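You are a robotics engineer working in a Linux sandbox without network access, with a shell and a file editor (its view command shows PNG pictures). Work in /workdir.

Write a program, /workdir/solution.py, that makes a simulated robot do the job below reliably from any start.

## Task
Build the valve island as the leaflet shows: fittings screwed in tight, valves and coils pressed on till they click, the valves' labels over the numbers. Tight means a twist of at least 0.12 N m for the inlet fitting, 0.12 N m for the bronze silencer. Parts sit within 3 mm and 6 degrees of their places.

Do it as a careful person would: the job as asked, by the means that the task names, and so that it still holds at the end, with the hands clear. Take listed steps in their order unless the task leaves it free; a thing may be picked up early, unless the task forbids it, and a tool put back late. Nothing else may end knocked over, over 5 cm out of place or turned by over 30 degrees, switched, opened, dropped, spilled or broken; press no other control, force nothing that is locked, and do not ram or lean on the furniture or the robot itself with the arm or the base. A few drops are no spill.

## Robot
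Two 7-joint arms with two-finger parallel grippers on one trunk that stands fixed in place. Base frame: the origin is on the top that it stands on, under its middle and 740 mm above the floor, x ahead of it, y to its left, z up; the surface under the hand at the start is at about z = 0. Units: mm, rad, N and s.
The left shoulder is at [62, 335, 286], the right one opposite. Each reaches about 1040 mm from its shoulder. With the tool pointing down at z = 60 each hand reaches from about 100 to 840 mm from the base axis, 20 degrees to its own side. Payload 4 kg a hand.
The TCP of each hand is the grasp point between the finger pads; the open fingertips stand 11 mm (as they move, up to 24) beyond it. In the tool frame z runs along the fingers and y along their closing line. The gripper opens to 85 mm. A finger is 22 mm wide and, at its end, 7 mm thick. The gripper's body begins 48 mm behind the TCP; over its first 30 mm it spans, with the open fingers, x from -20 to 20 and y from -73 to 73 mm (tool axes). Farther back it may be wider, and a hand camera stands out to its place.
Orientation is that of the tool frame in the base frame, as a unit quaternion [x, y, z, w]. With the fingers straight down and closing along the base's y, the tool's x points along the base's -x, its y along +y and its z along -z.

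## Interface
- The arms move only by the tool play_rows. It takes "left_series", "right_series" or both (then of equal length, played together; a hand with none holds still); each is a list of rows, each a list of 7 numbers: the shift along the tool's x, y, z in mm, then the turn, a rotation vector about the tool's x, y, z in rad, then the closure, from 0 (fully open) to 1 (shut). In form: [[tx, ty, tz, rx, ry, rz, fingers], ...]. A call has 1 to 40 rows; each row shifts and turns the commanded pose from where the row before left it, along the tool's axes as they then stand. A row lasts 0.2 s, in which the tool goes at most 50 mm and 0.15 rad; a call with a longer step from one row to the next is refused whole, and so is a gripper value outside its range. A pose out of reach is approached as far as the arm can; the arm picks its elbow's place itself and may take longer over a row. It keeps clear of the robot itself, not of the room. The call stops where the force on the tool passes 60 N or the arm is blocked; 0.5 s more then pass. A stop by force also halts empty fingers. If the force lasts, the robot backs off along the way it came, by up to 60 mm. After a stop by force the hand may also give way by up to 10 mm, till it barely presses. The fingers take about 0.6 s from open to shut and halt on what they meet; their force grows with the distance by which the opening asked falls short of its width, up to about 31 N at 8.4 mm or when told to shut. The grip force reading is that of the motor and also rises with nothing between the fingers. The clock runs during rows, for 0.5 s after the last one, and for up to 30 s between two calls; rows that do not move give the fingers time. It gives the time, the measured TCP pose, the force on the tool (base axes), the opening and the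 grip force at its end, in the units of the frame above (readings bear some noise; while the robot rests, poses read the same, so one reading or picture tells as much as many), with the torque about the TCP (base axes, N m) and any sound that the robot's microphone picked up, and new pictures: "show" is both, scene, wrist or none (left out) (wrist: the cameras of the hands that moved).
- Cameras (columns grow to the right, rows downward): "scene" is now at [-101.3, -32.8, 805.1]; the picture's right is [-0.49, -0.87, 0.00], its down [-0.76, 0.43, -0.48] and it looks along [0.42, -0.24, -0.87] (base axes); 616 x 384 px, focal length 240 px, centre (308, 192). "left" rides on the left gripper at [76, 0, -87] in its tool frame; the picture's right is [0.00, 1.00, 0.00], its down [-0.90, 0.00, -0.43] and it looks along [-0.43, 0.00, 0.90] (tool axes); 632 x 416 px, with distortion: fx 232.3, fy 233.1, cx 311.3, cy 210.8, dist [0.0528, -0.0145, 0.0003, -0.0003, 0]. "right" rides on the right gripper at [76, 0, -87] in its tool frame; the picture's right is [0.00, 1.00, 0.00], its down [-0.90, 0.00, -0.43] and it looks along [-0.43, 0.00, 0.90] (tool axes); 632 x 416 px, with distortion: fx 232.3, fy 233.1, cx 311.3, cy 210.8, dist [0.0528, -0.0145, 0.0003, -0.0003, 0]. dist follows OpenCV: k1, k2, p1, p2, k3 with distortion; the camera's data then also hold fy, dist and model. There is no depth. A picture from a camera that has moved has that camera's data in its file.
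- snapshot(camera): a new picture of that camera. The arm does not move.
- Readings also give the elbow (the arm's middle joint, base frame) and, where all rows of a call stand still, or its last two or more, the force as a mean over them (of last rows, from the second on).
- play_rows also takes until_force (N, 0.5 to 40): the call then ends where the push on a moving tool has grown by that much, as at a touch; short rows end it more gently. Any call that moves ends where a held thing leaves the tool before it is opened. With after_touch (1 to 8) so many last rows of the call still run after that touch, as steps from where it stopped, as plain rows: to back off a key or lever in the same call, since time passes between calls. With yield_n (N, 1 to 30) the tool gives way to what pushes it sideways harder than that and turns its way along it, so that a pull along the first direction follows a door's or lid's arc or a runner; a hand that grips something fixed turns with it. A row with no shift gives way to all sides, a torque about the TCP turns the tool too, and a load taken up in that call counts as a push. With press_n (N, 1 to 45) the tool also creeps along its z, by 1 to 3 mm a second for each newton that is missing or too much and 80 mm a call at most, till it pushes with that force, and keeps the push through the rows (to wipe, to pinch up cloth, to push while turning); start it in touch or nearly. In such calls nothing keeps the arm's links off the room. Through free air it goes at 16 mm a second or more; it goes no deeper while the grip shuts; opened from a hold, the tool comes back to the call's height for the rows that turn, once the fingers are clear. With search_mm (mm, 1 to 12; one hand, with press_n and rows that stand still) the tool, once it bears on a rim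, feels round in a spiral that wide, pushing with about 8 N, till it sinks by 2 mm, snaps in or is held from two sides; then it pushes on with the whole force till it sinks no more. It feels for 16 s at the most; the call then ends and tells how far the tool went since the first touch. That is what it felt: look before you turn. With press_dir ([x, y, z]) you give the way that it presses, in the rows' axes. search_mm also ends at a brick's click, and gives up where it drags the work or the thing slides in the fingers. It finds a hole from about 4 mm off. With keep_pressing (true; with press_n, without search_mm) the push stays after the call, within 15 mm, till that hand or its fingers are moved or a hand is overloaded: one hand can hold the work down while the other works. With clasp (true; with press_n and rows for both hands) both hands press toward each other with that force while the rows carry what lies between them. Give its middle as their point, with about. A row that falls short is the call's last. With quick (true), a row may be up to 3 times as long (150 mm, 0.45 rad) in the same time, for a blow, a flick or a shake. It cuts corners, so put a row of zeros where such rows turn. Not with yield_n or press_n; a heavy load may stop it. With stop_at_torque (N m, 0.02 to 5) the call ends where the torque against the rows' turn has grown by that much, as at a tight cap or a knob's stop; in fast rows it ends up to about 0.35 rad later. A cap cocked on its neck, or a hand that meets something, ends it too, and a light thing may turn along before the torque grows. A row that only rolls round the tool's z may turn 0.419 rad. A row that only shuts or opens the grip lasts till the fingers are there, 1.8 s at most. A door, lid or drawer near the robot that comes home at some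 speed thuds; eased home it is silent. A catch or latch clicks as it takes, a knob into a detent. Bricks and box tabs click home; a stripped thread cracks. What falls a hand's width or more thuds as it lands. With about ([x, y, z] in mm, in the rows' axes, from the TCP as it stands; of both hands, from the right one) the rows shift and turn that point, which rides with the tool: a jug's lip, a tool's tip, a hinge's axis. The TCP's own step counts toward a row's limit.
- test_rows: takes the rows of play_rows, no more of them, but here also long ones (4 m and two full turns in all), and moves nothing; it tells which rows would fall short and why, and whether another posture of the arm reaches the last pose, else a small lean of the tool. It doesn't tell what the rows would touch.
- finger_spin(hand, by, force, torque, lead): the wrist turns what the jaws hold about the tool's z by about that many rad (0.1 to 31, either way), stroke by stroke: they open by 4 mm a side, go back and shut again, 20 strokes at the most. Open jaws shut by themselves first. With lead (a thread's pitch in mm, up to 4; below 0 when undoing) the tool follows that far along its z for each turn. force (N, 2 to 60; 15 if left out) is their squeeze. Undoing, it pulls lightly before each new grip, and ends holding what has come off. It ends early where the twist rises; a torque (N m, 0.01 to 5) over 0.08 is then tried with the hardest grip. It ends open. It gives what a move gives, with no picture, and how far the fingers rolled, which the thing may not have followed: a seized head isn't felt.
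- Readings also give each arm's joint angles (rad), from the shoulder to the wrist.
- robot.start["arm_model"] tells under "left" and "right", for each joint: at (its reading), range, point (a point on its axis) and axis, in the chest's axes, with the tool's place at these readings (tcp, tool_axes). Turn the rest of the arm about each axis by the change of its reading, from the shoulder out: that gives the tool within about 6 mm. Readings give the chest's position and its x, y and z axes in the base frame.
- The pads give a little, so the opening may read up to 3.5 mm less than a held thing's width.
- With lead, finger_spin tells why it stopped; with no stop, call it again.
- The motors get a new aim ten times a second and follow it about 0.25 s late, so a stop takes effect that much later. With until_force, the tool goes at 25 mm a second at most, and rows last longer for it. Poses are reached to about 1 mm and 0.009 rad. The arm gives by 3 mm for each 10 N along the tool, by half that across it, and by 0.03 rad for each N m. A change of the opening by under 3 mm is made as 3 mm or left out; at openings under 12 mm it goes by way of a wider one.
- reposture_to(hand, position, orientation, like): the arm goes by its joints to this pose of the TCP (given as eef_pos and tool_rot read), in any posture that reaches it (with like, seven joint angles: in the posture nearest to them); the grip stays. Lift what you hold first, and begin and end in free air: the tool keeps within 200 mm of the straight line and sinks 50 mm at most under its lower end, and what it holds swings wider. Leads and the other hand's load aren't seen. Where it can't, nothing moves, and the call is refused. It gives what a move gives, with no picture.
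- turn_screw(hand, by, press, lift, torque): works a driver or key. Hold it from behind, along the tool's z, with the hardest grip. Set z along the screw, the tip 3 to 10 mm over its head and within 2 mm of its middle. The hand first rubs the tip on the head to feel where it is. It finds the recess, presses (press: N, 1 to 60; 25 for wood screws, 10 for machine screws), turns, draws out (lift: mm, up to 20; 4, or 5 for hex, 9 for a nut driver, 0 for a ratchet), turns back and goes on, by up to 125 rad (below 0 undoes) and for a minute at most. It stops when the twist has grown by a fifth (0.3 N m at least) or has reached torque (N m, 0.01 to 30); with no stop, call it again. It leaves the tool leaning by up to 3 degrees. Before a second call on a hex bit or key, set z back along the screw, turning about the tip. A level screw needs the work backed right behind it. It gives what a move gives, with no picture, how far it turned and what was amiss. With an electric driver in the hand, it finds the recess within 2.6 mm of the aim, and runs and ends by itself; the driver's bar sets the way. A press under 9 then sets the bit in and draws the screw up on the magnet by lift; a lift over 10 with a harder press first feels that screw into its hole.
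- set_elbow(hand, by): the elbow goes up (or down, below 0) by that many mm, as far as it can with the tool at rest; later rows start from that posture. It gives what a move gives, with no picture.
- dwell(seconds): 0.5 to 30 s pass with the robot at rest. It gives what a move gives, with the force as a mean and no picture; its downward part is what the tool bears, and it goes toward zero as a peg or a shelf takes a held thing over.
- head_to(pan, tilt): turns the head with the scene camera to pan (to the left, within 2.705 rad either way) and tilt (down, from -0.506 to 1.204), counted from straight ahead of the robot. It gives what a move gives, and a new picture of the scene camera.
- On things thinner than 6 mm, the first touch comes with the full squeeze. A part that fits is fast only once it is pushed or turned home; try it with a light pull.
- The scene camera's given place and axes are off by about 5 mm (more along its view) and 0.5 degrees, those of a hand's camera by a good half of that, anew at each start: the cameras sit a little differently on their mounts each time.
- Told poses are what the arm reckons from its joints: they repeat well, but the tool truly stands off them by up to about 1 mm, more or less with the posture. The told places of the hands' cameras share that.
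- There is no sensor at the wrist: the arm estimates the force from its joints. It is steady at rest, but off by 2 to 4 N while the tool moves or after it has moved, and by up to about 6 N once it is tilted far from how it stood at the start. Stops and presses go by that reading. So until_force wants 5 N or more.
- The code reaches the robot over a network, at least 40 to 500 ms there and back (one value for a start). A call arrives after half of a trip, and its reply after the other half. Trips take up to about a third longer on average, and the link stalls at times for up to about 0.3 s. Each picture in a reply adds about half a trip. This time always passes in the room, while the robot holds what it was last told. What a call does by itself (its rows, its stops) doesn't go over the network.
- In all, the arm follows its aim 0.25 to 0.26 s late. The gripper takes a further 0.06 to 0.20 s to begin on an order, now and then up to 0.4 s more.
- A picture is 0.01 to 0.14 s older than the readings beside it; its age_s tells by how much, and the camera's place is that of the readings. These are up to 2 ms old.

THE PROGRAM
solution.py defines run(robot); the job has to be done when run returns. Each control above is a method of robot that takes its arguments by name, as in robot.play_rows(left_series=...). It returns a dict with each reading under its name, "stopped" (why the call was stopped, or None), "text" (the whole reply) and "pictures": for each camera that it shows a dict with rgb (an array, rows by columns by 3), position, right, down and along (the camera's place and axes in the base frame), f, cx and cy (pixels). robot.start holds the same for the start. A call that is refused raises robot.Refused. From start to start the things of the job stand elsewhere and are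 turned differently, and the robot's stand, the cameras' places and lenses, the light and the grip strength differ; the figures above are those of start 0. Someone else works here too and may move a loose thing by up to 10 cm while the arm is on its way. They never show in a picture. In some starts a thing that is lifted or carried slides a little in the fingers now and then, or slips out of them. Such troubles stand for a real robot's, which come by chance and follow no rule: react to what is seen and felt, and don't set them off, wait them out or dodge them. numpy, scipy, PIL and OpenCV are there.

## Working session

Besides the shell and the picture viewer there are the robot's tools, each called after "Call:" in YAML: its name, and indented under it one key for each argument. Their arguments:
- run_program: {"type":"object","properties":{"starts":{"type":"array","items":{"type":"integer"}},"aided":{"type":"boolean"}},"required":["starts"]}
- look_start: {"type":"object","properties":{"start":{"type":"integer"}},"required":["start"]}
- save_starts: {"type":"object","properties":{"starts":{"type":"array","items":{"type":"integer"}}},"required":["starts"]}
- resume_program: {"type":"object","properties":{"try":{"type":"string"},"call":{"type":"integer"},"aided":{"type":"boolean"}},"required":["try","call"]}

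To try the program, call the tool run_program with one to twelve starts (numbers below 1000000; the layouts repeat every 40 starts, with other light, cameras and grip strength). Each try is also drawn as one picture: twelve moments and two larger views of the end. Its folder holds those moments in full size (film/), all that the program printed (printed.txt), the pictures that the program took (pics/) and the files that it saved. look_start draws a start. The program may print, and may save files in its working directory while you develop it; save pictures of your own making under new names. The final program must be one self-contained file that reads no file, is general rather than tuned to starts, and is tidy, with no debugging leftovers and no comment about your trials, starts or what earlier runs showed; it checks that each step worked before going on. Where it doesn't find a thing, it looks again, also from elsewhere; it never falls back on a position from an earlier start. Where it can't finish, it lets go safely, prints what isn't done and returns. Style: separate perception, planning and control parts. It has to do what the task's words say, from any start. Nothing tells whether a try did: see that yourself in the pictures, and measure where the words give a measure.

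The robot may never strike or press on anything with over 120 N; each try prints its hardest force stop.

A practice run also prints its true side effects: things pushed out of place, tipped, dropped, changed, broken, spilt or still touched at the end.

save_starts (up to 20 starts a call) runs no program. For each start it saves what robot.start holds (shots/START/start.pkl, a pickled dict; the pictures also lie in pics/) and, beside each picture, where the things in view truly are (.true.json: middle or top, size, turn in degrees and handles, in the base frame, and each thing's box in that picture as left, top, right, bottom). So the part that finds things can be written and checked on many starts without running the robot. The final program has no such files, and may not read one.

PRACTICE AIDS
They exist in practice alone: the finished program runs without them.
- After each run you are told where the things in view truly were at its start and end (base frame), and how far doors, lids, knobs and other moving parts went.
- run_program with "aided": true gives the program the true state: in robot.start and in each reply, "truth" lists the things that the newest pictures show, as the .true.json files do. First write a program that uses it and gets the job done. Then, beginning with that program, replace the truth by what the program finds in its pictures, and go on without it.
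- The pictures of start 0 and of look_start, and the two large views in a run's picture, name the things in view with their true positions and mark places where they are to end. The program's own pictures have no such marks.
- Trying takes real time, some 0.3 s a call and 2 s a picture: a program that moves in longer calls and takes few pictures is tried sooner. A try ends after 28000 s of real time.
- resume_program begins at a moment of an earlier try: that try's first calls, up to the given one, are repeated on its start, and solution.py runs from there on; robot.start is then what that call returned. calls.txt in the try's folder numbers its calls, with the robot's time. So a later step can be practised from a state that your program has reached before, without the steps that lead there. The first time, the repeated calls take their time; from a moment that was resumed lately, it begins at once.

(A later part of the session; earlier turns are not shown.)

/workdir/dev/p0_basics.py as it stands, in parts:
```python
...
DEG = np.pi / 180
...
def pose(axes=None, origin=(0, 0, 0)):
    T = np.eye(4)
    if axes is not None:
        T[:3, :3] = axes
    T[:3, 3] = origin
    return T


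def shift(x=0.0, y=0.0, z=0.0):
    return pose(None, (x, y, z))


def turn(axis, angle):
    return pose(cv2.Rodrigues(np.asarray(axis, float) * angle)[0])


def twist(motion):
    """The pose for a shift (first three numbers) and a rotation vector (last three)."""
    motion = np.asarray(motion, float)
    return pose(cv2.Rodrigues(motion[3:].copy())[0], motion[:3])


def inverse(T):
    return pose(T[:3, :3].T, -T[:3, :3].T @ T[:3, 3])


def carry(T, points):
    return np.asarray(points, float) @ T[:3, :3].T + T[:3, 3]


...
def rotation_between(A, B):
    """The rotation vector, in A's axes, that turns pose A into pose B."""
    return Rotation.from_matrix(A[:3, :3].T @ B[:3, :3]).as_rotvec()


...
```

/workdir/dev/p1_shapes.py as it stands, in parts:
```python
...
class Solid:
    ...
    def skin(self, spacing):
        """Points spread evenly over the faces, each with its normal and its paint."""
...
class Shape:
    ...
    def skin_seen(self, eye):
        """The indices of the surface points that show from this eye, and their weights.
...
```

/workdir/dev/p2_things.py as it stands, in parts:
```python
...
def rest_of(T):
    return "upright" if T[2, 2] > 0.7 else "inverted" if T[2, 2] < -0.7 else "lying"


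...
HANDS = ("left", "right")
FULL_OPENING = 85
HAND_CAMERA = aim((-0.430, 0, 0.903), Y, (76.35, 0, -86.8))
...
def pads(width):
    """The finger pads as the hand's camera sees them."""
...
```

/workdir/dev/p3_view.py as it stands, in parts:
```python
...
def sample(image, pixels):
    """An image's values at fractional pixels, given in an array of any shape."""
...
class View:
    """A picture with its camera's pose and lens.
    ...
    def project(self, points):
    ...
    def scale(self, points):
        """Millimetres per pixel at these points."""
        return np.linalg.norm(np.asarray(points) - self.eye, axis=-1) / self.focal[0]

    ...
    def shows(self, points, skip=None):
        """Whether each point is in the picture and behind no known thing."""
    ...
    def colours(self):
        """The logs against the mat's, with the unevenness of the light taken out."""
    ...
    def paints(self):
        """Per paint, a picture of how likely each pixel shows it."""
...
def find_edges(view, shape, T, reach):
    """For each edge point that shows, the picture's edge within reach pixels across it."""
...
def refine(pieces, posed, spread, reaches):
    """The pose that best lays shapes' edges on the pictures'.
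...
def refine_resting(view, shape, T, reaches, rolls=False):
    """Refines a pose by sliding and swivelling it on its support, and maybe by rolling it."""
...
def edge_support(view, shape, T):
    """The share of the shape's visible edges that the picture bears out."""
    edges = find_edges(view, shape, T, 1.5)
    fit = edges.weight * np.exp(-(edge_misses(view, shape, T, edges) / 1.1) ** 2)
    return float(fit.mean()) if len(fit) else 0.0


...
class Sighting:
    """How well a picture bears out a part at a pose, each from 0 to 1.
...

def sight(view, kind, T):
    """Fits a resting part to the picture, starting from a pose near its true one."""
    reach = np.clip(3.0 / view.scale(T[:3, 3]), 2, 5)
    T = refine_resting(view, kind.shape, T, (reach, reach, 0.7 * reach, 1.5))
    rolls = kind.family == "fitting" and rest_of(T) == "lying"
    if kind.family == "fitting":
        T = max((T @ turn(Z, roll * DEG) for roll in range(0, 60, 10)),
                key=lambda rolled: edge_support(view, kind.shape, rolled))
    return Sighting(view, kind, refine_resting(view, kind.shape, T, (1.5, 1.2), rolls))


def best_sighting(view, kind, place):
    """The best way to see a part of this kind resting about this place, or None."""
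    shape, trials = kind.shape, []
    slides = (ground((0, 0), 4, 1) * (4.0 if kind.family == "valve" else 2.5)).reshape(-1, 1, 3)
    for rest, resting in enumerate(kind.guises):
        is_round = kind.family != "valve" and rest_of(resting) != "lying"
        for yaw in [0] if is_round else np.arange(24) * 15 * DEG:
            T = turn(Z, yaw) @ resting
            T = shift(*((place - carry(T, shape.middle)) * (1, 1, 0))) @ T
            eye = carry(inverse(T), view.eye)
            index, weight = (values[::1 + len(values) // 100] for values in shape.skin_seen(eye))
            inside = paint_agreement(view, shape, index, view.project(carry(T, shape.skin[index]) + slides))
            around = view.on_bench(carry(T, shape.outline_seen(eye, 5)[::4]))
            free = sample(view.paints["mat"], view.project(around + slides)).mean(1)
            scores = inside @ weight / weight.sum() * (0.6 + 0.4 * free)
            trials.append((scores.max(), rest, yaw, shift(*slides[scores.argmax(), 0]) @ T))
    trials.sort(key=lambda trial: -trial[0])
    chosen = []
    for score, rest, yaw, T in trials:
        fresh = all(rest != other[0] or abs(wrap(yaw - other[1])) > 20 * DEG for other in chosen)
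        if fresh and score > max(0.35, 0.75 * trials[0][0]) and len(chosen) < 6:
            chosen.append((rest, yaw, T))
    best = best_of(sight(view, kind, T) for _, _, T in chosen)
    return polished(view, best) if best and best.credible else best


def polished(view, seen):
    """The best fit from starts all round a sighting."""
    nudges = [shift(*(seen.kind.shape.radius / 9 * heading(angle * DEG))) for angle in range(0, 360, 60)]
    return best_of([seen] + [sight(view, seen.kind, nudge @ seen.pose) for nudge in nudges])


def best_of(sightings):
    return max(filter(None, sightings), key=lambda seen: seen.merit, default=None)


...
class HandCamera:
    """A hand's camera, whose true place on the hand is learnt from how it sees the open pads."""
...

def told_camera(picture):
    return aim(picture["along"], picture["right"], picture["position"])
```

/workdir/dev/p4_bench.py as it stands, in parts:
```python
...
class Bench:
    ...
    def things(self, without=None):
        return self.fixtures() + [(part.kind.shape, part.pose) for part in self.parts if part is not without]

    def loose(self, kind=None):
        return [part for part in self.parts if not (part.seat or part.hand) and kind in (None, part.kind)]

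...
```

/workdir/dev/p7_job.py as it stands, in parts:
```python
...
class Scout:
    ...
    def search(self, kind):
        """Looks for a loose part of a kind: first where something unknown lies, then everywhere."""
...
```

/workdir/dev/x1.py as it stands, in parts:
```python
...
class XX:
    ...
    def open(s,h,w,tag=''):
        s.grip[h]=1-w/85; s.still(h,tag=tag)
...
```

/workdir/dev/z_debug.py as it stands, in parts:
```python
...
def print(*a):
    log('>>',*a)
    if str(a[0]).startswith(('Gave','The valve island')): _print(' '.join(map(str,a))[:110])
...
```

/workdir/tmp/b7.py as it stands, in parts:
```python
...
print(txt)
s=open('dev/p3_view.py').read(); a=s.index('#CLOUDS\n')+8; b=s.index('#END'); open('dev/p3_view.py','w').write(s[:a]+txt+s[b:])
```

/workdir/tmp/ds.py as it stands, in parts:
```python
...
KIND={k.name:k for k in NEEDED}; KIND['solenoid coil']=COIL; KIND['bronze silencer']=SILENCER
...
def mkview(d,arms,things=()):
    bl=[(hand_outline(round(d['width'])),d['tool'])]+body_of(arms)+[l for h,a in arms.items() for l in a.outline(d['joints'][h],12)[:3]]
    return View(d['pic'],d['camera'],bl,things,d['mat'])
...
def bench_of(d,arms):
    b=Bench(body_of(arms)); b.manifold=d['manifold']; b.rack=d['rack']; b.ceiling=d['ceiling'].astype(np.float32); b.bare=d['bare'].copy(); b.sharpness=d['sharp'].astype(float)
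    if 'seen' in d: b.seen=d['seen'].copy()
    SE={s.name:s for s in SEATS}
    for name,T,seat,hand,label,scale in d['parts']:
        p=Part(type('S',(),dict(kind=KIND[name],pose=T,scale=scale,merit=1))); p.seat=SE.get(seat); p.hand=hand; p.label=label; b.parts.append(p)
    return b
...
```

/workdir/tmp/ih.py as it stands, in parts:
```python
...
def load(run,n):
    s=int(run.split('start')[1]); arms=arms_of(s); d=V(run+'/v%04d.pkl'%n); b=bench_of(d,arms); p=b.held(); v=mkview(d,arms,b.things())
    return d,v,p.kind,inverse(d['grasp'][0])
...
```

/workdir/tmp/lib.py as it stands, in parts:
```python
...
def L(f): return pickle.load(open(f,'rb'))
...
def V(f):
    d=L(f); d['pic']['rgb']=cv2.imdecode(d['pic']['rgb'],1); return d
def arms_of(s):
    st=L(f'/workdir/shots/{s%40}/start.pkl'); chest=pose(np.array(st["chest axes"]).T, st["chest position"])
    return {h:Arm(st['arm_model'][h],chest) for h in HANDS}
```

View /workdir/tmp/o.png

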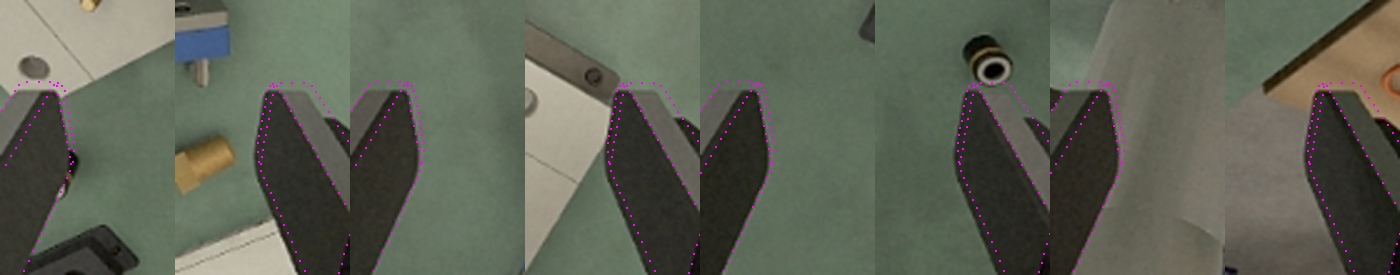

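```bash
cd /workdir; export OMP_NUM_THREADS=1; cp -r dev tmp/dev_c5; python3 - <<'E'
import sys; sys.path.insert(0,'tmp'); from sub import sub
sub('p0','''def wrap(angle):''','''def lattice(*spans):
    """All the rows of values from minus to plus each span's reach, in that span's steps."""
    return np.array(list(product(*(np.arange(-reach, reach + step / 2, step) for reach, step in spans))))


def wrap(angle):''')
sub('p3','''    @cached_property
    def logs(self):''','''    @cached_property
    def slopes(self):
        """Per pixel, the products of the tone's slopes across and down, summed over the colours."""
        across, down = (cv2.Sobel(self.tone, -1, *order, scale=1 / 8) for order in ((1, 0), (0, 1)))
        return np.dstack([(across * across).sum(2), (across * down).sum(2), (down * down).sum(2)])

    @cached_property
    def logs(self):''')
sub('p3','''def edge_misses(view''','''def likeliest(view, shape, T, poses, count):
    """A few of the poses, all near T but well apart, that lay most of a shape's edges on the picture's."""
    edges = find_edges(view, shape, T, 1)
    if not len(edges.index):
        return [T]
    pixels = view.project(shape.edge[edges.index] @ poses[:, :3, :3].swapaxes(1, 2) + poses[:, None, :3, 3])
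    across, down = edges.normal.T
    slope = (sample(view.slopes, pixels) * np.column_stack([across ** 2, 2 * across * down, down ** 2])).sum(-1)
    scores, chosen = (slope / (slope + FAINT ** 2)).mean(1), []
    for _ in range(count):
        chosen.append(scores.argmax())
        scores[np.linalg.norm(pixels - pixels[chosen[-1]], axis=-1).mean(1) < 2] = -1
    return list(poses[chosen])


def edge_misses(view''')
sub('p3','''at ** 2 / (at ** 2 + 0.45 ** 2)''','''at ** 2 / (at ** 2 + FAINT ** 2)''')
sub('p3','''Edges = namedtuple("Edges", "index target normal weight")
''','''Edges = namedtuple("Edges", "index target normal weight")
FAINT = 0.45
''')
E
cat > tmp/cal3.py <<'E'
import sys,re; sys.path.insert(0,'/workdir/tmp')
from ds import *
class New(HandCamera):
    def learn(self, picture, width):
        if width < FULL_OPENING - 2 or len(self.pad_views) >= 5:
            return
        self.pad_views.append((View(picture, np.eye(4)), pads(width), np.eye(4)))
        view, shape, _ = self.pad_views[-1]
        def fitted(start):
            return refine(self.pad_views, lambda values: twist(values) @ start, (3, 3, 3, *[ROT / np.sqrt(len(self.pad_views))] * 3), (2.5, 2, 1.5, 1.2))
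        def support(T):
            return sum(edge_support(view, shape, T) for view, shape, _ in self.pad_views)
        told = inverse(HAND_CAMERA)
        starts = likeliest(view, shape, told, np.array([shift(*offset) @ told for offset in lattice((7, 0.7), (7, 0.7), (12, 2))]), 4)
        self.place = inverse(max(map(fitted, starts + [inverse(pose(HAND_CAMERA[:3, :3], self.place[:3, 3]))]), key=support))
ROT=0.003
for run in sorted(glob.glob('runs/021*')+glob.glob('runs/019*')):
    s=int(run.split('start')[1]); fs=sorted(glob.glob(run+'/v*.pkl')); o=str(s)
    for h in HANDS:
        ds=[f for f in fs if (lambda d:d['hand']==h and d['width']>83)(L(f))][:4]; ds=[V(f) for f in ds]
        if not ds: continue
        a,b=HandCamera(),New(); t=time.time()
        for d in ds: a.learn(d['pic'],d['width'])
        t1=time.time()
        for d in ds: b.learn(d['pic'],d['width'])
        f=lambda c: '%.2f %s %s'%(np.mean([edge_support(v,sh,inverse(c.place)) for v,sh,_ in c.pad_views]),(inverse(HAND_CAMERA)@c.place)[:3,3].round(1),(rotation_between(HAND_CAMERA,c.place)/DEG).round(1))
        print(s,h[0],len(ds),f(a),'|',f(b),'%.1f %.1f'%(t1-t,time.time()-t1))
E
python3 tmp/cal3.py
```

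```text
1002 r 4 0.57 [-0.3 -3.  -0.1] [ 0.1 -0.2  0. ] | 0.57 [-0.6 -3.2 -0.1] [ 0. -0. -0.] 1.6 3.5
1003 r 4 0.49 [3.2 1.  3.4] [ 0.1 -0.1  0.1] | 0.63 [2.3 0.2 1.9] [-0.  0.  0.] 1.3 3.3
1006 l 4 0.57 [ 1.6  4.  -5.6] [ 0.2 -0.3 -0.2] | 0.56 [ 1.3  3.7 -5.5] [ 0.  -0.1 -0.2] 1.2 2.6
1006 r 4 0.63 [ 1.7  1.1 -0.7] [ 0.1  0.1 -0.2] | 0.62 [ 2.1  0.9 -0.6] [ 0.   0.  -0.1] 1.2 2.7
2008 l 2 0.70 [-0.7 -0.  -5.5] [-0.  -0.1 -0. ] | 0.70 [-0.8  0.  -5.6] [-0. -0. -0.] 1.1 1.3
2008 r 4 0.57 [ 0.1  2.2 -4.8] [0.1 0.2 0.1] | 0.56 [ 0.4  2.  -4.7] [0.  0.1 0.1] 1.0 2.5
2009 r 4 0.60 [-0.   1.   0.2] [ 0.1 -0.2 -0.1] | 0.60 [-0.4  0.9  0.2] [ 0.  -0.1 -0.1] 0.9 2.9
4010 r 4 0.40 [-0.  -0.2  2.7] [-0.1  0.5  0. ] | 0.63 [1.6 0.5 4.5] [-0.   0.   0.1] 1.4 2.8
4011 r 4 0.59 [ 2.2  1.9 -3.6] [ 0.1  0.2 -0.1] | 0.59 [ 2.6  1.7 -3.5] [ 0.   0.  -0.1] 1.4 2.7
4016 r 4 0.47 [0.2 1.9 2.7] [ 0.   0.1 -0.3] | 0.61 [1.3 1.3 1.3] [ 0.  -0.1 -0.2] 1.4 2.7
57 l 4 0.39 [ 0.3  1.1 -3.7] [0.1 0.3 0. ] | 0.54 [ 1.6  0.5 -5. ] [0.  0.1 0.1] 1.2 2.6
57 r 4 0.46 [ 0.3  0.  -2.6] [ 0.1  0.1 -0.1] | 0.62 [ 0.5 -1.4  0.4] [ 0.   0.  -0.1] 1.2 2.7
58 l 4 0.62 [ 0.6  1.8 -1.8] [ 0.1 -0.1  0.2] | 0.62 [ 0.4  1.6 -1.8] [ 0.  -0.   0.1] 1.1 3.1
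58 r 4 0.42 [ 3.4  0.5 -2.6] [-0.  -0.2  0.1] | 0.63 [ 2.1 -1.  -2.2] [-0.  0. -0.] 1.1 2.7
59 l 1 0.63 [-0.1 -1.3  4.8] [0.  0.1 0.1] | 0.62 [-0.1 -1.3  4.8] [0.  0.1 0.1] 0.4 0.6
59 r 4 0.59 [ 0.8 -1.9  3.2] [-0.1 -0.1  0.1] | 0.59 [ 0.5 -1.9  3.1] [-0. -0.  0.] 0.9 2.6
60 l 4 0.63 [0.4 1.1 2.6] [ 0.1  0.1 -0. ] | 0.63 [0.6 1.  2.6] [0. 0. 0.] 0.8 2.1
60 r 4 0.61 [-0.4  1.3  0.5] [ 0.  -0.2 -0.3] | 0.60 [-0.5  1.2  0.5] [ 0.  -0.1 -0.2] 0.9 2.4
61 l 4 0.58 [-0.3  0.1 -2.9] [ 0.2 -0.   0. ] | 0.57 [-0.4 -0.2 -2.8] [ 0. -0. -0.] 1.4 3.4
61 r 4 0.64 [-1.6 -2.5 -3.9] [-0.1  0.1 -0.2] | 0.64 [-1.3 -2.4 -4. ] [-0.   0.  -0.1] 1.4 2.9
62 l 3 0.60 [1.2 0.  3.7] [ 0.2  0.1 -0. ] | 0.59 [ 1.4 -0.2  3.8] [ 0.  0. -0.] 1.2 1.8
62 r 4 0.60 [ 1.6  0.4 -2.3] [-0.1 -0.1  0.1] | 0.60 [ 1.3  0.6 -2.4] [-0.  -0.   0.1] 0.9 2.0
63 r 4 0.56 [ 0.7  2.6 -1.3] [ 0.1 -0.  -0.1] | 0.56 [ 0.7  2.4 -1.2] [ 0.  -0.  -0.1] 1.2 2.4
64 r 4 0.55 [ 0.5 -0.7 -8. ] [-0.  -0.2 -0.1] | 0.55 [ 0.1 -0.7 -8. ] [-0.  -0.1 -0.1] 1.0 2.4
65 l 2 0.54 [ 0.2  0.6 -2.4] [ 0.1 -0.   0.2] | 0.54 [ 0.   0.4 -2.3] [0.  0.  0.1] 1.3 1.4
65 r 4 0.60 [ 1.4 -1.  -3.5] [ 0.1 -0.   0.1] | 0.60 [ 1.2 -1.1 -3.4] [0.  0.  0.1] 1.5 2.7
67 r 4 0.40 [-3.9 -0.1 -3. ] [ 0.1  0.3 -0. ] | 0.60 [-2.5 -1.6 -2.4] [0.1 0.1 0.1] 1.4 2.8
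```

```bash
cd /workdir; export OMP_NUM_THREADS=1; python3 - <<'E'
import sys,re; sys.path.insert(0,'tmp'); from sub import sub
s=open('dev/p3_view.py').read()
a=s.index('    def learn(self'); b=s.index('def told_camera')
s=s[:a]+'''    def learn(self, picture, width):
        if width < FULL_OPENING - 2 or len(self.pad_views) >= 4:
            return
        view, shape, told = View(picture, np.eye(4)), pads(width), inverse(HAND_CAMERA)
        self.pad_views.append((view, shape, np.eye(4)))

        def fitted(start):
            return refine(self.pad_views, lambda values: twist(values) @ start,
                          (3, 3, 3, 0.002, 0.002, 0.002), (2.5, 2, 1.5, 1.2))

        def support(T):
            return sum(edge_support(view, shape, T) for view, shape, _ in self.pad_views)

        trials = np.array([shift(*offset) @ told for offset in lattice((7, 0.7), (7, 0.7), (14, 2))])
        starts = likeliest(view, shape, told, trials, 4) + [inverse(pose(HAND_CAMERA[:3, :3], self.place[:3, 3]))]
        self.place = inverse(max(map(fitted, starts), key=support))


'''+s[b:]
a=s.index('def sight(view'); b=s.index('def best_sighting')
s=s[:a]+'''def sight(view, kind, T, slack=3.0):
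    """Fits a resting part to the picture, starting from a pose within about slack mm of its true one."""
    reach = np.clip(slack / view.scale(T[:3, 3]), 2, 5)
    T = refine_resting(view, kind.shape, T, (reach, reach, 0.7 * reach, 1.5))
    rolls = kind.family == "fitting" and rest_of(T) == "lying"
    return Sighting(view, kind, refine_resting(view, kind.shape, best_roll(view, kind, T), (1.5, 1.2), rolls))


def best_roll(view, kind, T):
    """A part's pose, with a fitting's hexagon turned as it shows."""
    rolls = range(0, 60, 10) if kind.family == "fitting" else [0]
    return max((T @ turn(Z, roll * DEG) for roll in rolls), key=lambda rolled: edge_support(view, kind.shape, rolled))


@lru_cache(maxsize=None)
def nudges(radius):
    """Level moves that shift and swivel a part of that radius by a few mm."""
    return np.array([shift(x, y) @ turn(Z, arc / radius) for x, y, arc in lattice((8, 1), (8, 1), (4.5, 1.5))])


def polished(view, seen):
    """The best fit within a few mm of a sighting."""
    kind, middle = seen.kind, carry(seen.pose, seen.kind.shape.middle)
    trials = shift(*middle) @ nudges(kind.shape.radius) @ shift(*-middle) @ seen.pose
    return best_of([seen] + [sight(view, kind, T, 0) for T in likeliest(view, kind.shape, seen.pose, trials, 4)])


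'''+s[b:]
a=s.index('def polished(view, seen):\n    """The best fit from starts'); b=s.index('def best_of')
s=s[:a]+s[b:]
open('dev/p3_view.py','w').write(s)
E
cat > tmp/nw2.py <<'E'
import sys,re; sys.path.insert(0,'/workdir/tmp')
from ds import *
for s,n,name,pos in [(57,216,'red valve',(444,-34)),(57,831,'coil',(96,-264)),(57,861,'coil',(385,-4)),(58,69,'inlet fitting',(438,-221)),(58,92,'inlet fitting',(430,-218)),(58,567,'yellow valve',(263,-201)),(58,770,'coil',(436,0)),(61,46,'inlet fitting',(376,-362)),(67,30,'inlet fitting',(256,-276)),(61,263,'white valve',(404,249)),(62,397,'blue valve',(222,340)),(65,309,'red valve',(447,67))]:
    run='runs/021_start%d'%s; arms=arms_of(s); d=V(run+'/v%04d.pkl'%n); b=bench_of(d,arms); p=min(b.loose(KIND[name]),key=lambda p: np.linalg.norm(p.pose[:2,3]-pos)); v=mkview(d,arms,b.things())
    t=time.time(); c=polished(v,Sighting(v,p.kind,p.pose)); t=time.time()-t; sh=p.kind.shape
    print(s,n,name,(inverse(p.pose)@c.pose)[:3,3].round(1),'%.2f %.2f %.2f t%.2f'%(c.paint,c.edge,c.free,t))
    if c.paint<.75:
        i,w=sh.skin_seen(carry(inverse(c.pose),v.eye)); px=v.project(carry(c.pose,sh.skin[i]))
        for key in sorted(set(zip(sh.piece[i],sh.paint[i],sh.facing[i,2].round()))):
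            m=(sh.piece[i]==key[0])&(sh.paint[i]==key[1])&(sh.facing[i,2].round()==key[2]); a={k:sample(im,px[m]).mean() for k,im in v.paints.items()}
            print('     ',int(key[0]),key[1],int(key[2]),'w%.2f'%(w[m].sum()/w.sum()),{k:round(float(x),2) for k,x in a.items() if x>.1})
E
python3 tmp/nw2.py
```

```text
57 216 red valve [-0.3  3.   0. ] 0.89 0.63 0.87 t0.69
57 831 coil [2.1 1.6 0. ] 0.49 0.84 0.92 t0.45
      0 dark -1 w0.60 {'dark': 0.28, 'slate': 0.61}
      0 dark 0 w0.25 {'dark': 0.77, 'bronze': 0.14}
      1 bronze 0 w0.15 {'dark': 0.14, 'bronze': 0.83}
57 861 coil [ 0.   0.1 -0.4] 0.45 0.86 0.96 t0.43
      0 dark 0 w0.35 {'pale': 0.29, 'dark': 0.37, 'bronze': 0.16}
      1 bronze 0 w0.14 {'pale': 0.43, 'bronze': 0.42}
      2 dark 1 w0.15 {'dark': 1.0}
      2 pale 1 w0.36 {'mat': 0.68, 'pale': 0.25}
58 69 inlet fitting [10.2 -0.4  0. ] 0.65 0.44 0.45 t0.59
      1 pale 0 w0.17 {'pale': 0.21, 'dark': 0.2, 'slate': 0.45}
      1 pale 1 w0.10 {'pale': 0.54, 'dark': 0.17}
      2 pale 0 w0.20 {'pale': 0.92}
      3 blue 0 w0.04 {'pale': 0.61, 'slate': 0.11, 'blue': 0.13}
      3 blue 1 w0.49 {'pale': 0.2, 'blue': 0.76}
58 92 inlet fitting [-3.1  2.6  0. ] 0.75 0.75 0.84 t0.54
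58 567 yellow valve [-2.8 -3.4  0. ] 0.85 0.80 0.87 t0.48
58 770 coil [-0.3  5.1  0. ] 0.92 0.82 0.93 t0.44
61 46 inlet fitting [ 5.  -2.1  0. ] 0.68 0.72 0.73 t0.51
      1 pale 0 w0.16 {'pale': 0.26, 'slate': 0.69}
      1 pale 1 w0.14 {'pale': 0.75, 'blue': 0.12}
      2 pale 0 w0.18 {'pale': 0.64, 'slate': 0.17}
      3 blue 0 w0.03 {'blue': 0.95}
      3 blue 1 w0.49 {'pale': 0.17, 'blue': 0.81}
67 30 inlet fitting [ 2.  0. -8.] 0.79 0.66 0.90 t0.57
61 263 white valve [ 0.8 -2.8  0. ] 0.94 0.66 0.85 t0.47
62 397 blue valve [-0.5 -2.5  0. ] 0.92 0.49 0.83 t0.51
65 309 red valve [-1.  -2.8  0. ] 0.93 0.53 0.65 t0.52
```

```bash
cd /workdir; cat > tmp/drops.py <<'E'
import re,sys,glob,pickle,numpy as np
for f in sorted(glob.glob('runs/%s*/log.txt'%sys.argv[1])):
    L=open(f).read().split('\n'); M=pickle.load(open(f.replace('log.txt','bench.pkl'),'rb'))['manifold'][:3,3]
    for i,l in enumerate(L):
        if l.startswith('>> Setback') and ('left the tool' in l or 'not between' in l):
            t=max(k for k in range(i) if L[k].startswith('TAKE')); mv=[x for x in L[t:i] if re.search(r'(play|repo) . \[',x)]
            g=next((k for k,x in enumerate(mv) if re.search(r'until',x)),0)
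            o=''
            for x in mv[g:][-5:]:
                m=re.search(r'(\d+) (play|repo) . \[(.*?)\] w (\S+)',x); p=np.array(m[3].split(),float)-M; o+=' %s:%s(%d,%d,%d)w%.0f%s'%(m[1][-2:],m[2][0],*p,float(m[4]),'L' if 'left the' in x else '')
            nx=next((x for x in L[i:] if x.startswith('TAKE')),''); m=re.search(r'\[(.*?)\] z\[.*?, .*?, (.*?)\]',nx)
            print(f[14:16],L[t][5:11],o,'->',(np.array(m[1].split(),float)-M).round(),m[2])
E
python3 tmp/drops.py 021
```

```text
57 inlet   92:p(-97,-114,28)w39 94:p(-97,-115,28)w0 -> [-160.  -34.   12.] 0.0
57 white   44:p(-106,130,28)w9 45:p(-106,130,93)w9 48:p(-106,131,252)w9 53:r(191,48,130)w9 58:r(-1,-367,116)w0L -> [  67. -439.   10.] 0.0
57 white   75:p(21,-392,27)w25 76:p(21,-392,27)w0 -> [  64. -432.   10.] 0.0
57 white   06:p(70,-373,28)w25 07:p(70,-373,28)w0 -> [  56. -405.   10.] 0.0
57 blue v  14:p(-142,88,28)w25 16:p(-142,89,28)w9 17:p(-141,89,94)w9 23:r(148,-70,247)w0L -> [127. -67.  10.] 0.0
57 coil [  89:p(-167,-281,31)w38 90:p(-167,-281,31)w21 92:p(-167,-281,96)w0L -> [ -94. -401.    0.] 1.0
57 coil [  42:p(374,-217,31)w38 43:p(373,-217,31)w22 44:p(373,-217,97)w22 49:r(45,-85,150)w0L -> [256. -86.   0.] 1.0
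57 coil [  99:p(189,-405,32)w38 00:p(189,-404,32)w21 02:p(189,-404,97)w0L -> [-169. -335.   22.] -1.0
60 blue v  75:p(81,165,31)w16 76:p(81,165,32)w9 78:p(81,164,73)w0L -> [144. 167.  10.] 0.0
60 blue v  25:p(105,-60,26)w25 26:p(105,-60,26)w9 28:p(104,-60,92)w9 31:p(104,-61,251)w9 33:r(112,-76,240)w0L -> [174. -18.  10.] 0.0
60 coil [  44:p(-162,-168,31)w37 46:p(-162,-168,31)w21 48:p(-163,-169,97)w21 50:r(-74,-35,130)w0L -> [-94. -50.   0.] 1.0
60 coil [  95:p(-167,-264,31)w38 97:p(-167,-264,31)w21 98:p(-167,-264,96)w0L -> [ 109. -278.    0.] 1.0
60 coil [  55:p(120,-94,31)w38 57:p(119,-94,31)w0 -> [156. -55.   0.] 1.0
62 silenc  55:p(-121,-201,29)w34 56:p(-121,-200,29)w18 58:p(-121,-201,94)w18 69:r(139,-219,322)w0L -> [ 132. -219.   14.] -0.12
62 red va  53:p(31,282,26)w26 54:p(31,282,26)w9 56:p(31,282,92)w9 58:p(31,281,182)w9 61:r(63,313,160)w0L -> [ 85. 312.  10.] 0.0
62 blue v  92:p(-1,315,38)w36 93:p(-2,315,38)w20 94:p(-2,315,103)w20 97:r(-1,203,142)w0L -> [-56. 237.  10.] 0.0
62 yellow  61:p(74,-79,28)w24 62:p(74,-79,28)w9 64:p(74,-77,92)w9 70:r(39,-379,375)w0L -> [  55. -403.   10.] 0.0
62 coil [  01:p(110,-196,31)w38 02:p(110,-195,30)w22 03:p(110,-196,95)w0L -> [ 110. -177.    0.] 1.0
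62 coil [  02:p(245,-290,32)w38 04:p(245,-289,32)w22 05:p(245,-289,96)w0L -> [ 251. -293.    0.] 1.0
65 inlet   94:p(220,145,35)w39 96:p(220,145,35)w0 -> [265. 247.  12.] 0.0
65 white   57:p(153,364,93)w9 60:p(153,364,183)w9 63:r(70,321,149)w9 66:r(49,357,275)w9 67:p(49,357,148)w0L -> [-86. 404.  10.] 0.0
65 yellow  54:p(154,161,28)w25 56:p(154,160,28)w9 58:p(153,160,93)w0L -> [201. 220.  10.] 0.0
65 green   49:p(149,195,39)w36 50:p(149,195,39)w20 52:p(148,195,104)w20 53:r(142,157,112)w0L -> [142. 161.   0.] 1.0
65 coil [  76:p(-29,-428,32)w38 77:p(-29,-428,32)w21 78:p(-28,-429,97)w0L -> [-138. -450.    0.] 1.0
```

```bash
cd /workdir; export OMP_NUM_THREADS=1
cat tmp/c8.py | head -30; grep -n -m3 -B12 'no way was found' runs/021_start59/log.txt | cut -c1-200 | head -32; grep -n -m1 -B8 'no way was found' runs/021_start60/log.txt | cut -c1-200
```

```text
import sys; sys.path.insert(0,'/workdir/tmp')
from ds import *
arms=arms_of(42); d=L('runs/018_start42/v0018.pkl'); b=bench_of(L('runs/018_start42/bench.pkl'),arms)
P=Planner(arms,b,d['joints'],'right')
for t in [(444,343,10),(430,-320,10),(214,-317,10),(526,-331,10)]:
    for far in (300,200):
        tr=P.look(np.array(t,float),far); print(t,far,tr and (tr.hand,tr.tool[:3,3],tr.posture))
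pk=P.parking('right'); print([bool(P.route(pk,m)) for m in (15,3)])
r=P.room('right'); print(r.passes(pk.posture,pk.posture,pk.points), r.passes(d['joints']['right'],d['joints']['right'],pk.points),[ (h,r.passes(q,q,pk.points)) for h,q in r.lifts(d['joints']['right'])])
d2=bench_of(d,arms)
mont([mapimg(np.minimum(d2.sharpness,3),top=3),mapimg(np.minimum(b.sharpness,3),top=3)],2,'tmp/o.png',1.0)
521-  445 1239 play r [500.9 -93.8  68.1] w 25.3 F [-2.0, -2.8, -0.4]
522-  446 1243 play r [515.2 -69.9  28.2] w 25.3 F [-1.9, -1.5, -1.6] {'until_force': 7}
523-  447 1244 play r [515.4 -70.8  28.1] w 9.1 F [-2.4, -0.4, -2.3]
524-  448 1245 play r [514.9 -70.9  93.7] w 9.1 F [-1.0, -2.4, -3.5]
525-  449 1249 play r [515.  -70.2 333.5] w 9.1 F [-0.6, -0.2, -3.5]
526-  450 1255 repo r [538.9 158.7 374.5] w 9.1 F [-2.0, -0.2, -1.6]
527-  REFUSED right reposture_to was refused: it found no way there; nothing moved [538.9, 158.7, 374.5] [-0.07, 0.61, -0.96, 1.73, -1.77, 0.12, 1.22] [144.0, 148.0, 206.0] [0.51, 0.72, -0.54, 1.76, -
528-  REFUSED right reposture_to was refused: it found no way there; nothing moved [538.9, 158.7, 374.5] [-0.07, 0.61, -0.96, 1.73, -1.77, 0.12, 1.22] [340.0, 238.0, 318.0] [0.23, 0.66, -0.74, 1.75, -
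529-  REFUSED right reposture_to was refused: it found no way there; nothing moved [538.9, 158.7, 374.5] [-0.07, 0.61, -0.96, 1.73, -1.77, 0.12, 1.22] [144.0, 148.0, 276.0] [0.46, 0.61, -0.61, 1.69, -
530-  REFUSED right reposture_to was refused: it found no way there; nothing moved [538.9, 158.7, 374.5] [-0.07, 0.61, -0.96, 1.73, -1.77, 0.12, 1.22] [331.0, 243.0, 370.0] [0.2, 0.61, -0.79, 1.71, -1
531-  REFUSED right reposture_to was refused: it found no way there; nothing moved [538.9, 158.7, 374.5] [-0.07, 0.61, -0.96, 1.73, -1.77, 0.12, 1.22] [144.0, 148.0, 116.0] [0.56, 0.89, -0.46, 1.8, -0
532-  REFUSED right reposture_to was refused: it found no way there; nothing moved [538.9, 158.7, 374.5] [-0.07, 0.61, -0.96, 1.73, -1.77, 0.12, 1.22] [355.0, 235.0, 257.0] [0.25, 0.75, -0.71, 1.77, -
533:>> Setback: no way was found for the right arm
534-  451 1257 play r [539.4 158.5 375.1] w 8.8 F [-0.1, -0.7, -1.1]
535-  REFUSED right reposture_to was refused: it found no way there; nothing moved [539.4, 158.5, 375.1] [-0.07, 0.61, -0.96, 1.73, -1.78, 0.12, 1.23] [144.0, 148.0, 116.0] [0.56, 0.89, -0.46, 1.8, -0
536-  REFUSED right reposture_to was refused: it found no way there; nothing moved [539.4, 158.5, 375.1] [-0.07, 0.61, -0.96, 1.73, -1.78, 0.12, 1.23] [355.0, 235.0, 258.0] [0.25, 0.75, -0.71, 1.77, -
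537-  REFUSED right reposture_to was refused: it found no way there; nothing moved [539.4, 158.5, 375.1] [-0.07, 0.61, -0.96, 1.73, -1.78, 0.12, 1.23] [144.0, 148.0, 276.0] [0.46, 0.61, -0.61, 1.69, -
538-  REFUSED right reposture_to was refused: it found no way there; nothing moved [539.4, 158.5, 375.1] [-0.07, 0.61, -0.96, 1.73, -1.78, 0.12, 1.23] [331.0, 243.0, 370.0] [0.2, 0.61, -0.79, 1.71, -1
539-  REFUSED right reposture_to was refused: it found no way there; nothing moved [539.4, 158.5, 375.1] [-0.07, 0.61, -0.96, 1.73, -1.78, 0.12, 1.23] [144.0, 148.0, 116.0] [0.56, 0.89, -0.46, 1.8, -0
540-  REFUSED right reposture_to was refused: it found no way there; nothing moved [539.4, 158.5, 375.1] [-0.07, 0.61, -0.96, 1.73, -1.78, 0.12, 1.23] [355.0, 235.0, 258.0] [0.25, 0.75, -0.71, 1.77, -
541:>> Setback: no way was found for the right arm
542-  452 1259 play r [539.4 158.5 375.1] w 8.8 F [-0.1, -0.5, -1.2]
543-  REFUSED right reposture_to was refused: it found no way there; nothing moved [539.4, 158.5, 375.1] [-0.07, 0.61, -0.96, 1.73, -1.78, 0.12, 1.23] [581.0, -73.0, 356.0] [0.0, 0.57, -0.01, 1.35, -0
544-  REFUSED right reposture_to was refused: it found no way there; nothing moved [539.4, 158.5, 375.1] [-0.07, 0.61, -0.96, 1.73, -1.78, 0.12, 1.23] [610.0, 87.0, 406.0] [-0.03, 0.59, -0.48, 1.54, -
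545-  REFUSED right reposture_to was refused: it found no way there; nothing moved [539.4, 158.5, 375.1] [-0.07, 0.61, -0.96, 1.73, -1.78, 0.12, 1.23] [581.0, -73.0, 446.0] [0.0, 0.52, -0.01, 1.14, -0
546-  REFUSED right reposture_to was refused: it found no way there; nothing moved [539.4, 158.5, 375.1] [-0.07, 0.61, -0.96, 1.73, -1.78, 0.12, 1.23] [615.0, 93.0, 471.0] [-0.03, 0.57, -0.48, 1.44, -
547-  REFUSED right reposture_to was refused: it found no way there; nothing moved [539.4, 158.5, 375.1] [-0.07, 0.61, -0.96, 1.73, -1.78, 0.12, 1.23] [581.0, -73.0, 446.0] [0.0, 0.52, -0.01, 1.14, -0
548-  REFUSED right reposture_to was refused: it found no way there; nothing moved [539.4, 158.5, 375.1] [-0.07, 0.61, -0.96, 1.73, -1.78, 0.12, 1.23] [615.0, 93.0, 471.0] [-0.03, 0.57, -0.48, 1.44, -
549-  REFUSED right reposture_to was refused: it found no way there; nothing moved [539.4, 158.5, 375.1] [-0.07, 0.61, -0.96, 1.73, -1.78, 0.12, 1.23] [581.0, -73.0, 356.0] [0.0, 0.57, -0.01, 1.35, -0
550-  REFUSED right reposture_to was refused: it found no way there; nothing moved [539.4, 158.5, 375.1] [-0.07, 0.61, -0.96, 1.73, -1.78, 0.12, 1.23] [610.0, 87.0, 406.0] [-0.03, 0.59, -0.48, 1.54, -
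551:>> Setback: no way was found for the right arm
63-  REFUSED right reposture_to was refused: it found no way there; nothing moved [440.9, 10.7, 148.3] [0.37, 0.46, -0.24, 2.13, 1.66, -0.19, 0.04] [418.0, -57.0, 104.0] [1.06, 0.64, -0.0, 1.95, 0.92,
64-  REFUSED right reposture_to was refused: it found no way there; nothing moved [440.9, 10.7, 148.3] [0.37, 0.46, -0.24, 2.13, 1.66, -0.19, 0.04] [330.0, -140.0, 180.0] [0.61, 0.22, -0.0, 2.07, -0.0
65-  REFUSED right reposture_to was refused: it found no way there; nothing moved [440.9, 10.7, 148.3] [0.37, 0.46, -0.24, 2.13, 1.66, -0.19, 0.04] [495.0, -114.0, 175.0] [0.49, 0.34, -0.12, 2.1, 0.83
66-  55 144 play r [440.6   9.8 477.5] w 22.2 F [-0.7, -2.9, -0.3]
67-  REFUSED right reposture_to was refused: it found no way there; nothing moved [440.6, 9.8, 477.5] [0.94, 0.07, 0.43, 1.43, 2.76, -1.13, -1.27] [581.0, 117.0, 729.0] [0.48, 0.18, -0.37, 1.37, 1.78,
68-  56 148 repo r [487.9 156.4 651.8] w 18.7 F [-2.3, -6.5, 0.7]
69-  REFUSED right reposture_to was refused: it found no way there; nothing moved [487.9, 156.4, 651.8] [0.23, 0.14, -0.51, 1.39, 2.34, -0.45, -0.66] [581.0, 117.0, 729.0] [0.48, 0.18, -0.37, 1.37, 1.
70-  REFUSED right reposture_to was refused: it found no way there; nothing moved [487.9, 156.4, 651.8] [0.23, 0.14, -0.51, 1.39, 2.34, -0.45, -0.66] [582.0, 127.0, 536.0] [0.64, 0.25, -0.26, 1.57, 1.
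71:>> Setback: no way was found for the right arm
```

```bash
cd /workdir; export OMP_NUM_THREADS=1; grep -n -m2 -B14 'no place was found' runs/021_start64/log.txt | cut -c1-220 | sed 's/stopped in row.*//' | head -24; echo; sed -n '/TAKE inlet/,$p' runs/021_start67/log.txt | cut -c1-250 | sed 's/stopped in row [0-9]* (right hand)//; s/; the commanded.*//' | head -75 | tail -52
```

```text
103-  84 282 play r [-128.  -600.7  359.9] w 51.5 F [-0.5, -0.8, -0.6]
104-  85 287 repo l [407.9 500.4 313.3] w 51.3 F [-0.3, -0.2, 1.2]
105-  86 290 repo l [440.4 166.7 283.8] w 51.3 F [-1.0, 0.9, 0.8]
106-  87 293 repo l [194.1 -86.8 251.4] w 51.3 F [-1.1, 1.2, 0.8]
107-  88 295 play l [194.3 -86.6  91.8] w 51.3 F [-1.3, 0.3, 1.9]
108-  89 view l [ 260.8 -111.5  171.7] cpu 31
109-  90 297 play l [194.4 -85.4  74.4] w 51.3 F [-2.0, 1.0, 3.0]
110-  91 300 play l [195.5 -78.7  26.5] w 51.3 F [-1.2, 0.1, 1.6] {'until_force': 7}
111-  92 301 play l [195.5 -78.7  27. ] w 43.9 F [-1.2, 0.2, 1.8]
112-  93 303 play l [195.4 -78.8  92.3] w 43.9 F [-0.9, -0.2, 0.4]
113-  94 307 repo l [ 181.8 -181.5   91.4] w 43.9 F [-2.1, 1.9, -1.0]
114-  95 view l [ 247.7 -155.   171.3] cpu 33
115-    in hand [ 1.5  0.  -1.1] [  0.  -16.7   0. ] paint 0.96 edge 0.37 share 1.00
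116-    place off [0. 0. 0.]
117:>> Setback: no place was found for the silencer
118-  96 309 play l [ 182.  -181.   130.8] w 43.9 F [-3.5, -0.2, -0.7]
119:>> Setback: no place was found for the silencer

  42 97 repo r [ 339.7 -302.1  107. ] w 22.8 F [1.0, 0.3, -0.9]
  43 101 repo r [ 431.1 -282.2  143.4] w 22.8 F [-0.6, 0.3, -1.2]
  44 102 play r [ 430.9 -281.6  103.5] w 22.8 F [-1.1, -0.6, 0.1]
  45 view r [ 427.  -289.9  221.7] cpu 24
    in hand [-0.   0.  -0.1] [0. 0. 0.] paint 0.57 edge 0.37 share 1.00
    forget coil [ 415.4 -137.4   11. ]
    found [('coil', 'u', [430.0, -76.0], 0.6), ('red valve', 'l', [384.0, 23.0], 0.53)] doubted [('red valve', [388.0, 28.0]), ('coil', [436.0, -75.0])]
    place off [-0.5  0.3  0. ]
PUT inlet fitting [ 430.6 -265.8    4. ] z[0.0, 0.0, 1.0] x-90 tool [ 430.7 -281.6   38.2] z[-0.0, 0.71, -0.71] x90 None
  46 104 play r [ 430.5 -281.6   90.9] w 22.8 F [0.4, 0.7, -0.1]
  47 105 play r [ 430.3 -281.5   60. ] w 22.8 F [0.3, 0.3, 1.1]
  48 107 play r [ 431.2 -281.8   42. ] w 22.8 F [0.7, -0.4, 1.1] {'until_force': 7} : the force on the tool changed by as much as was asked
  49 108 play r [ 431.  -281.7   42. ] w 22.8 F [0.8, 0.0, 0.9] {'until_force': 7} : the force on the tool changed by as much as was asked
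  50 110 play r [ 431.  -281.7   42. ] w 30.3 F [0.9, 0.0, 0.4]
  51 111 play r [ 430.8 -327.7   88.2] w 30.3 F [-0.3, 0.5, -0.7]
  52 view r [ 426.7 -335.7  206.4] cpu 25
    forget inlet fitting [ 430.6 -265.8   22. ]
    found [('inlet fitting', 'i', [422.0, -214.0], 0.36), ('silencer', 'l', [201.0, -324.0], 0.36)] doubted [('silencer', [196.0, -314.0])]
>> Setback: the inlet fitting does not sit as it was put
  53 114 play r [ 431.9 -363.1  123.4] w 30.3 F [1.4, 1.3, -1.0]
  54 view r [ 427.8 -371.1  241.6] cpu 27
    forget coil [ 363.9 -328.2   11. ]
    found [('coil', 'u', [185.0, -378.0], 0.75)] doubted [('coil', [182.0, -373.0])]
TAKE coil [ 408.2 -157.6    0. ] z[0.0, 0.0, 1.0] x1 right tool [ 408.2 -157.6   31.2] z[0.0, 0.0, -1.0] x120 w 22 16 -> upright [ 635. -295.    0.] label inf cpu 29
  56 117 play r [ 431.7 -362.8  123.3] w 38.4 F [1.4, 1.3, -0.9]
  57 119 play r [ 430.9 -362.7  283.4] w 38.4 F [0.2, 1.1, -1.7]
  58 123 repo r [ 407.9 -157.8  336.3] w 38.4 F [0.6, -0.2, -1.0]
  59 125 play r [ 408.2 -157.8   95.5] w 38.4 F [0.6, 0.1, 0.8]
  60 view r [366.2 -92.3 184.9] cpu 29
    found [('coil', 'u', [432.0, -74.0], 0.61)] doubted [('coil', [430.0, -77.0])]
  61 127 play r [ 409.5 -155.8   78.7] w 38.4 F [1.1, 0.1, 0.4]
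  62 130 play r [ 409.3 -156.6   31. ] w 38.4 F [1.6, 0.7, 1.5] {'until_force': 7}
  63 131 play r [ 409.5 -156.8   30.9] w 21.6 F [1.7, 0.7, 1.6]
  64 132 play r [ 409.5 -156.7   96.4] w 21.6 F [0.9, 0.9, -1.4]
  65 134 play r [ 409.5 -156.5  336.4] w 21.6 F [0.0, 0.5, -1.2]
  66 137 repo r [ 634.7 -295.   335.9] w 21.6 F [0.3, 1.1, -0.6]
  67 139 play r [ 635.2 -293.4  122.6] w 21.6 F [-0.1, 0.6, 0.7] : the force on the tool passed its limit at 60 N (the readings are from after the stop); the commande
>> Setback: the right hand fell short: : the force on the tool passed its limit at 60 N (the readings are from after the stop)
  68 140 play r [ 634.8 -293.6  130.5] w 21.6 F [0.2, 0.2, -0.9]
  69 141 repo r [ 635.  -295.    95.9] w 21.6 F [1.3, -0.5, -0.7]
  70 view r [ 670.3 -225.8  185.4] cpu 30
    in hand [-0.  -0.  -0.1] [0. 0. 0.] paint 0.90 edge 0.60 share 0.84
    found [('coil', 'u', [354.0, -339.0], 0.77)] doubted [('inlet fitting', [422.0, -214.0])]
    place off [0. 0. 0.]
PUT coil [ 635. -295.    0.] z[0.0, 0.0, 1.0] x-60 tool [ 635.  -295.    30.8] z[0.0, -0.0, -1.0] x60 None
  71 143 play r [ 634.8 -294.6   84.1] w 21.6 F [0.2, 1.0, -0.2]
  72 144 play r [ 634.9 -295.1   44.3] w 21.6 F [0.5, 0.0, 0.5]
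  73 146 play r [ 635.5 -295.2   30.8] w 21.6 F [-0.7, 0.2, 4.4] {'until_force': 7}
  74 147 play r [ 634.6 -295.2   28.8] w 29.7 F [0.5, 0.9, 1.3]
  75 148 play r [ 634.8 -295.2   93.7] w 29.7 F [0.1, 0.3, 0.3]
  76 view r [ 670.2 -226.   183.2] cpu 31
    found [] doubted [('inlet fitting', [422.0, -214.0])]
```

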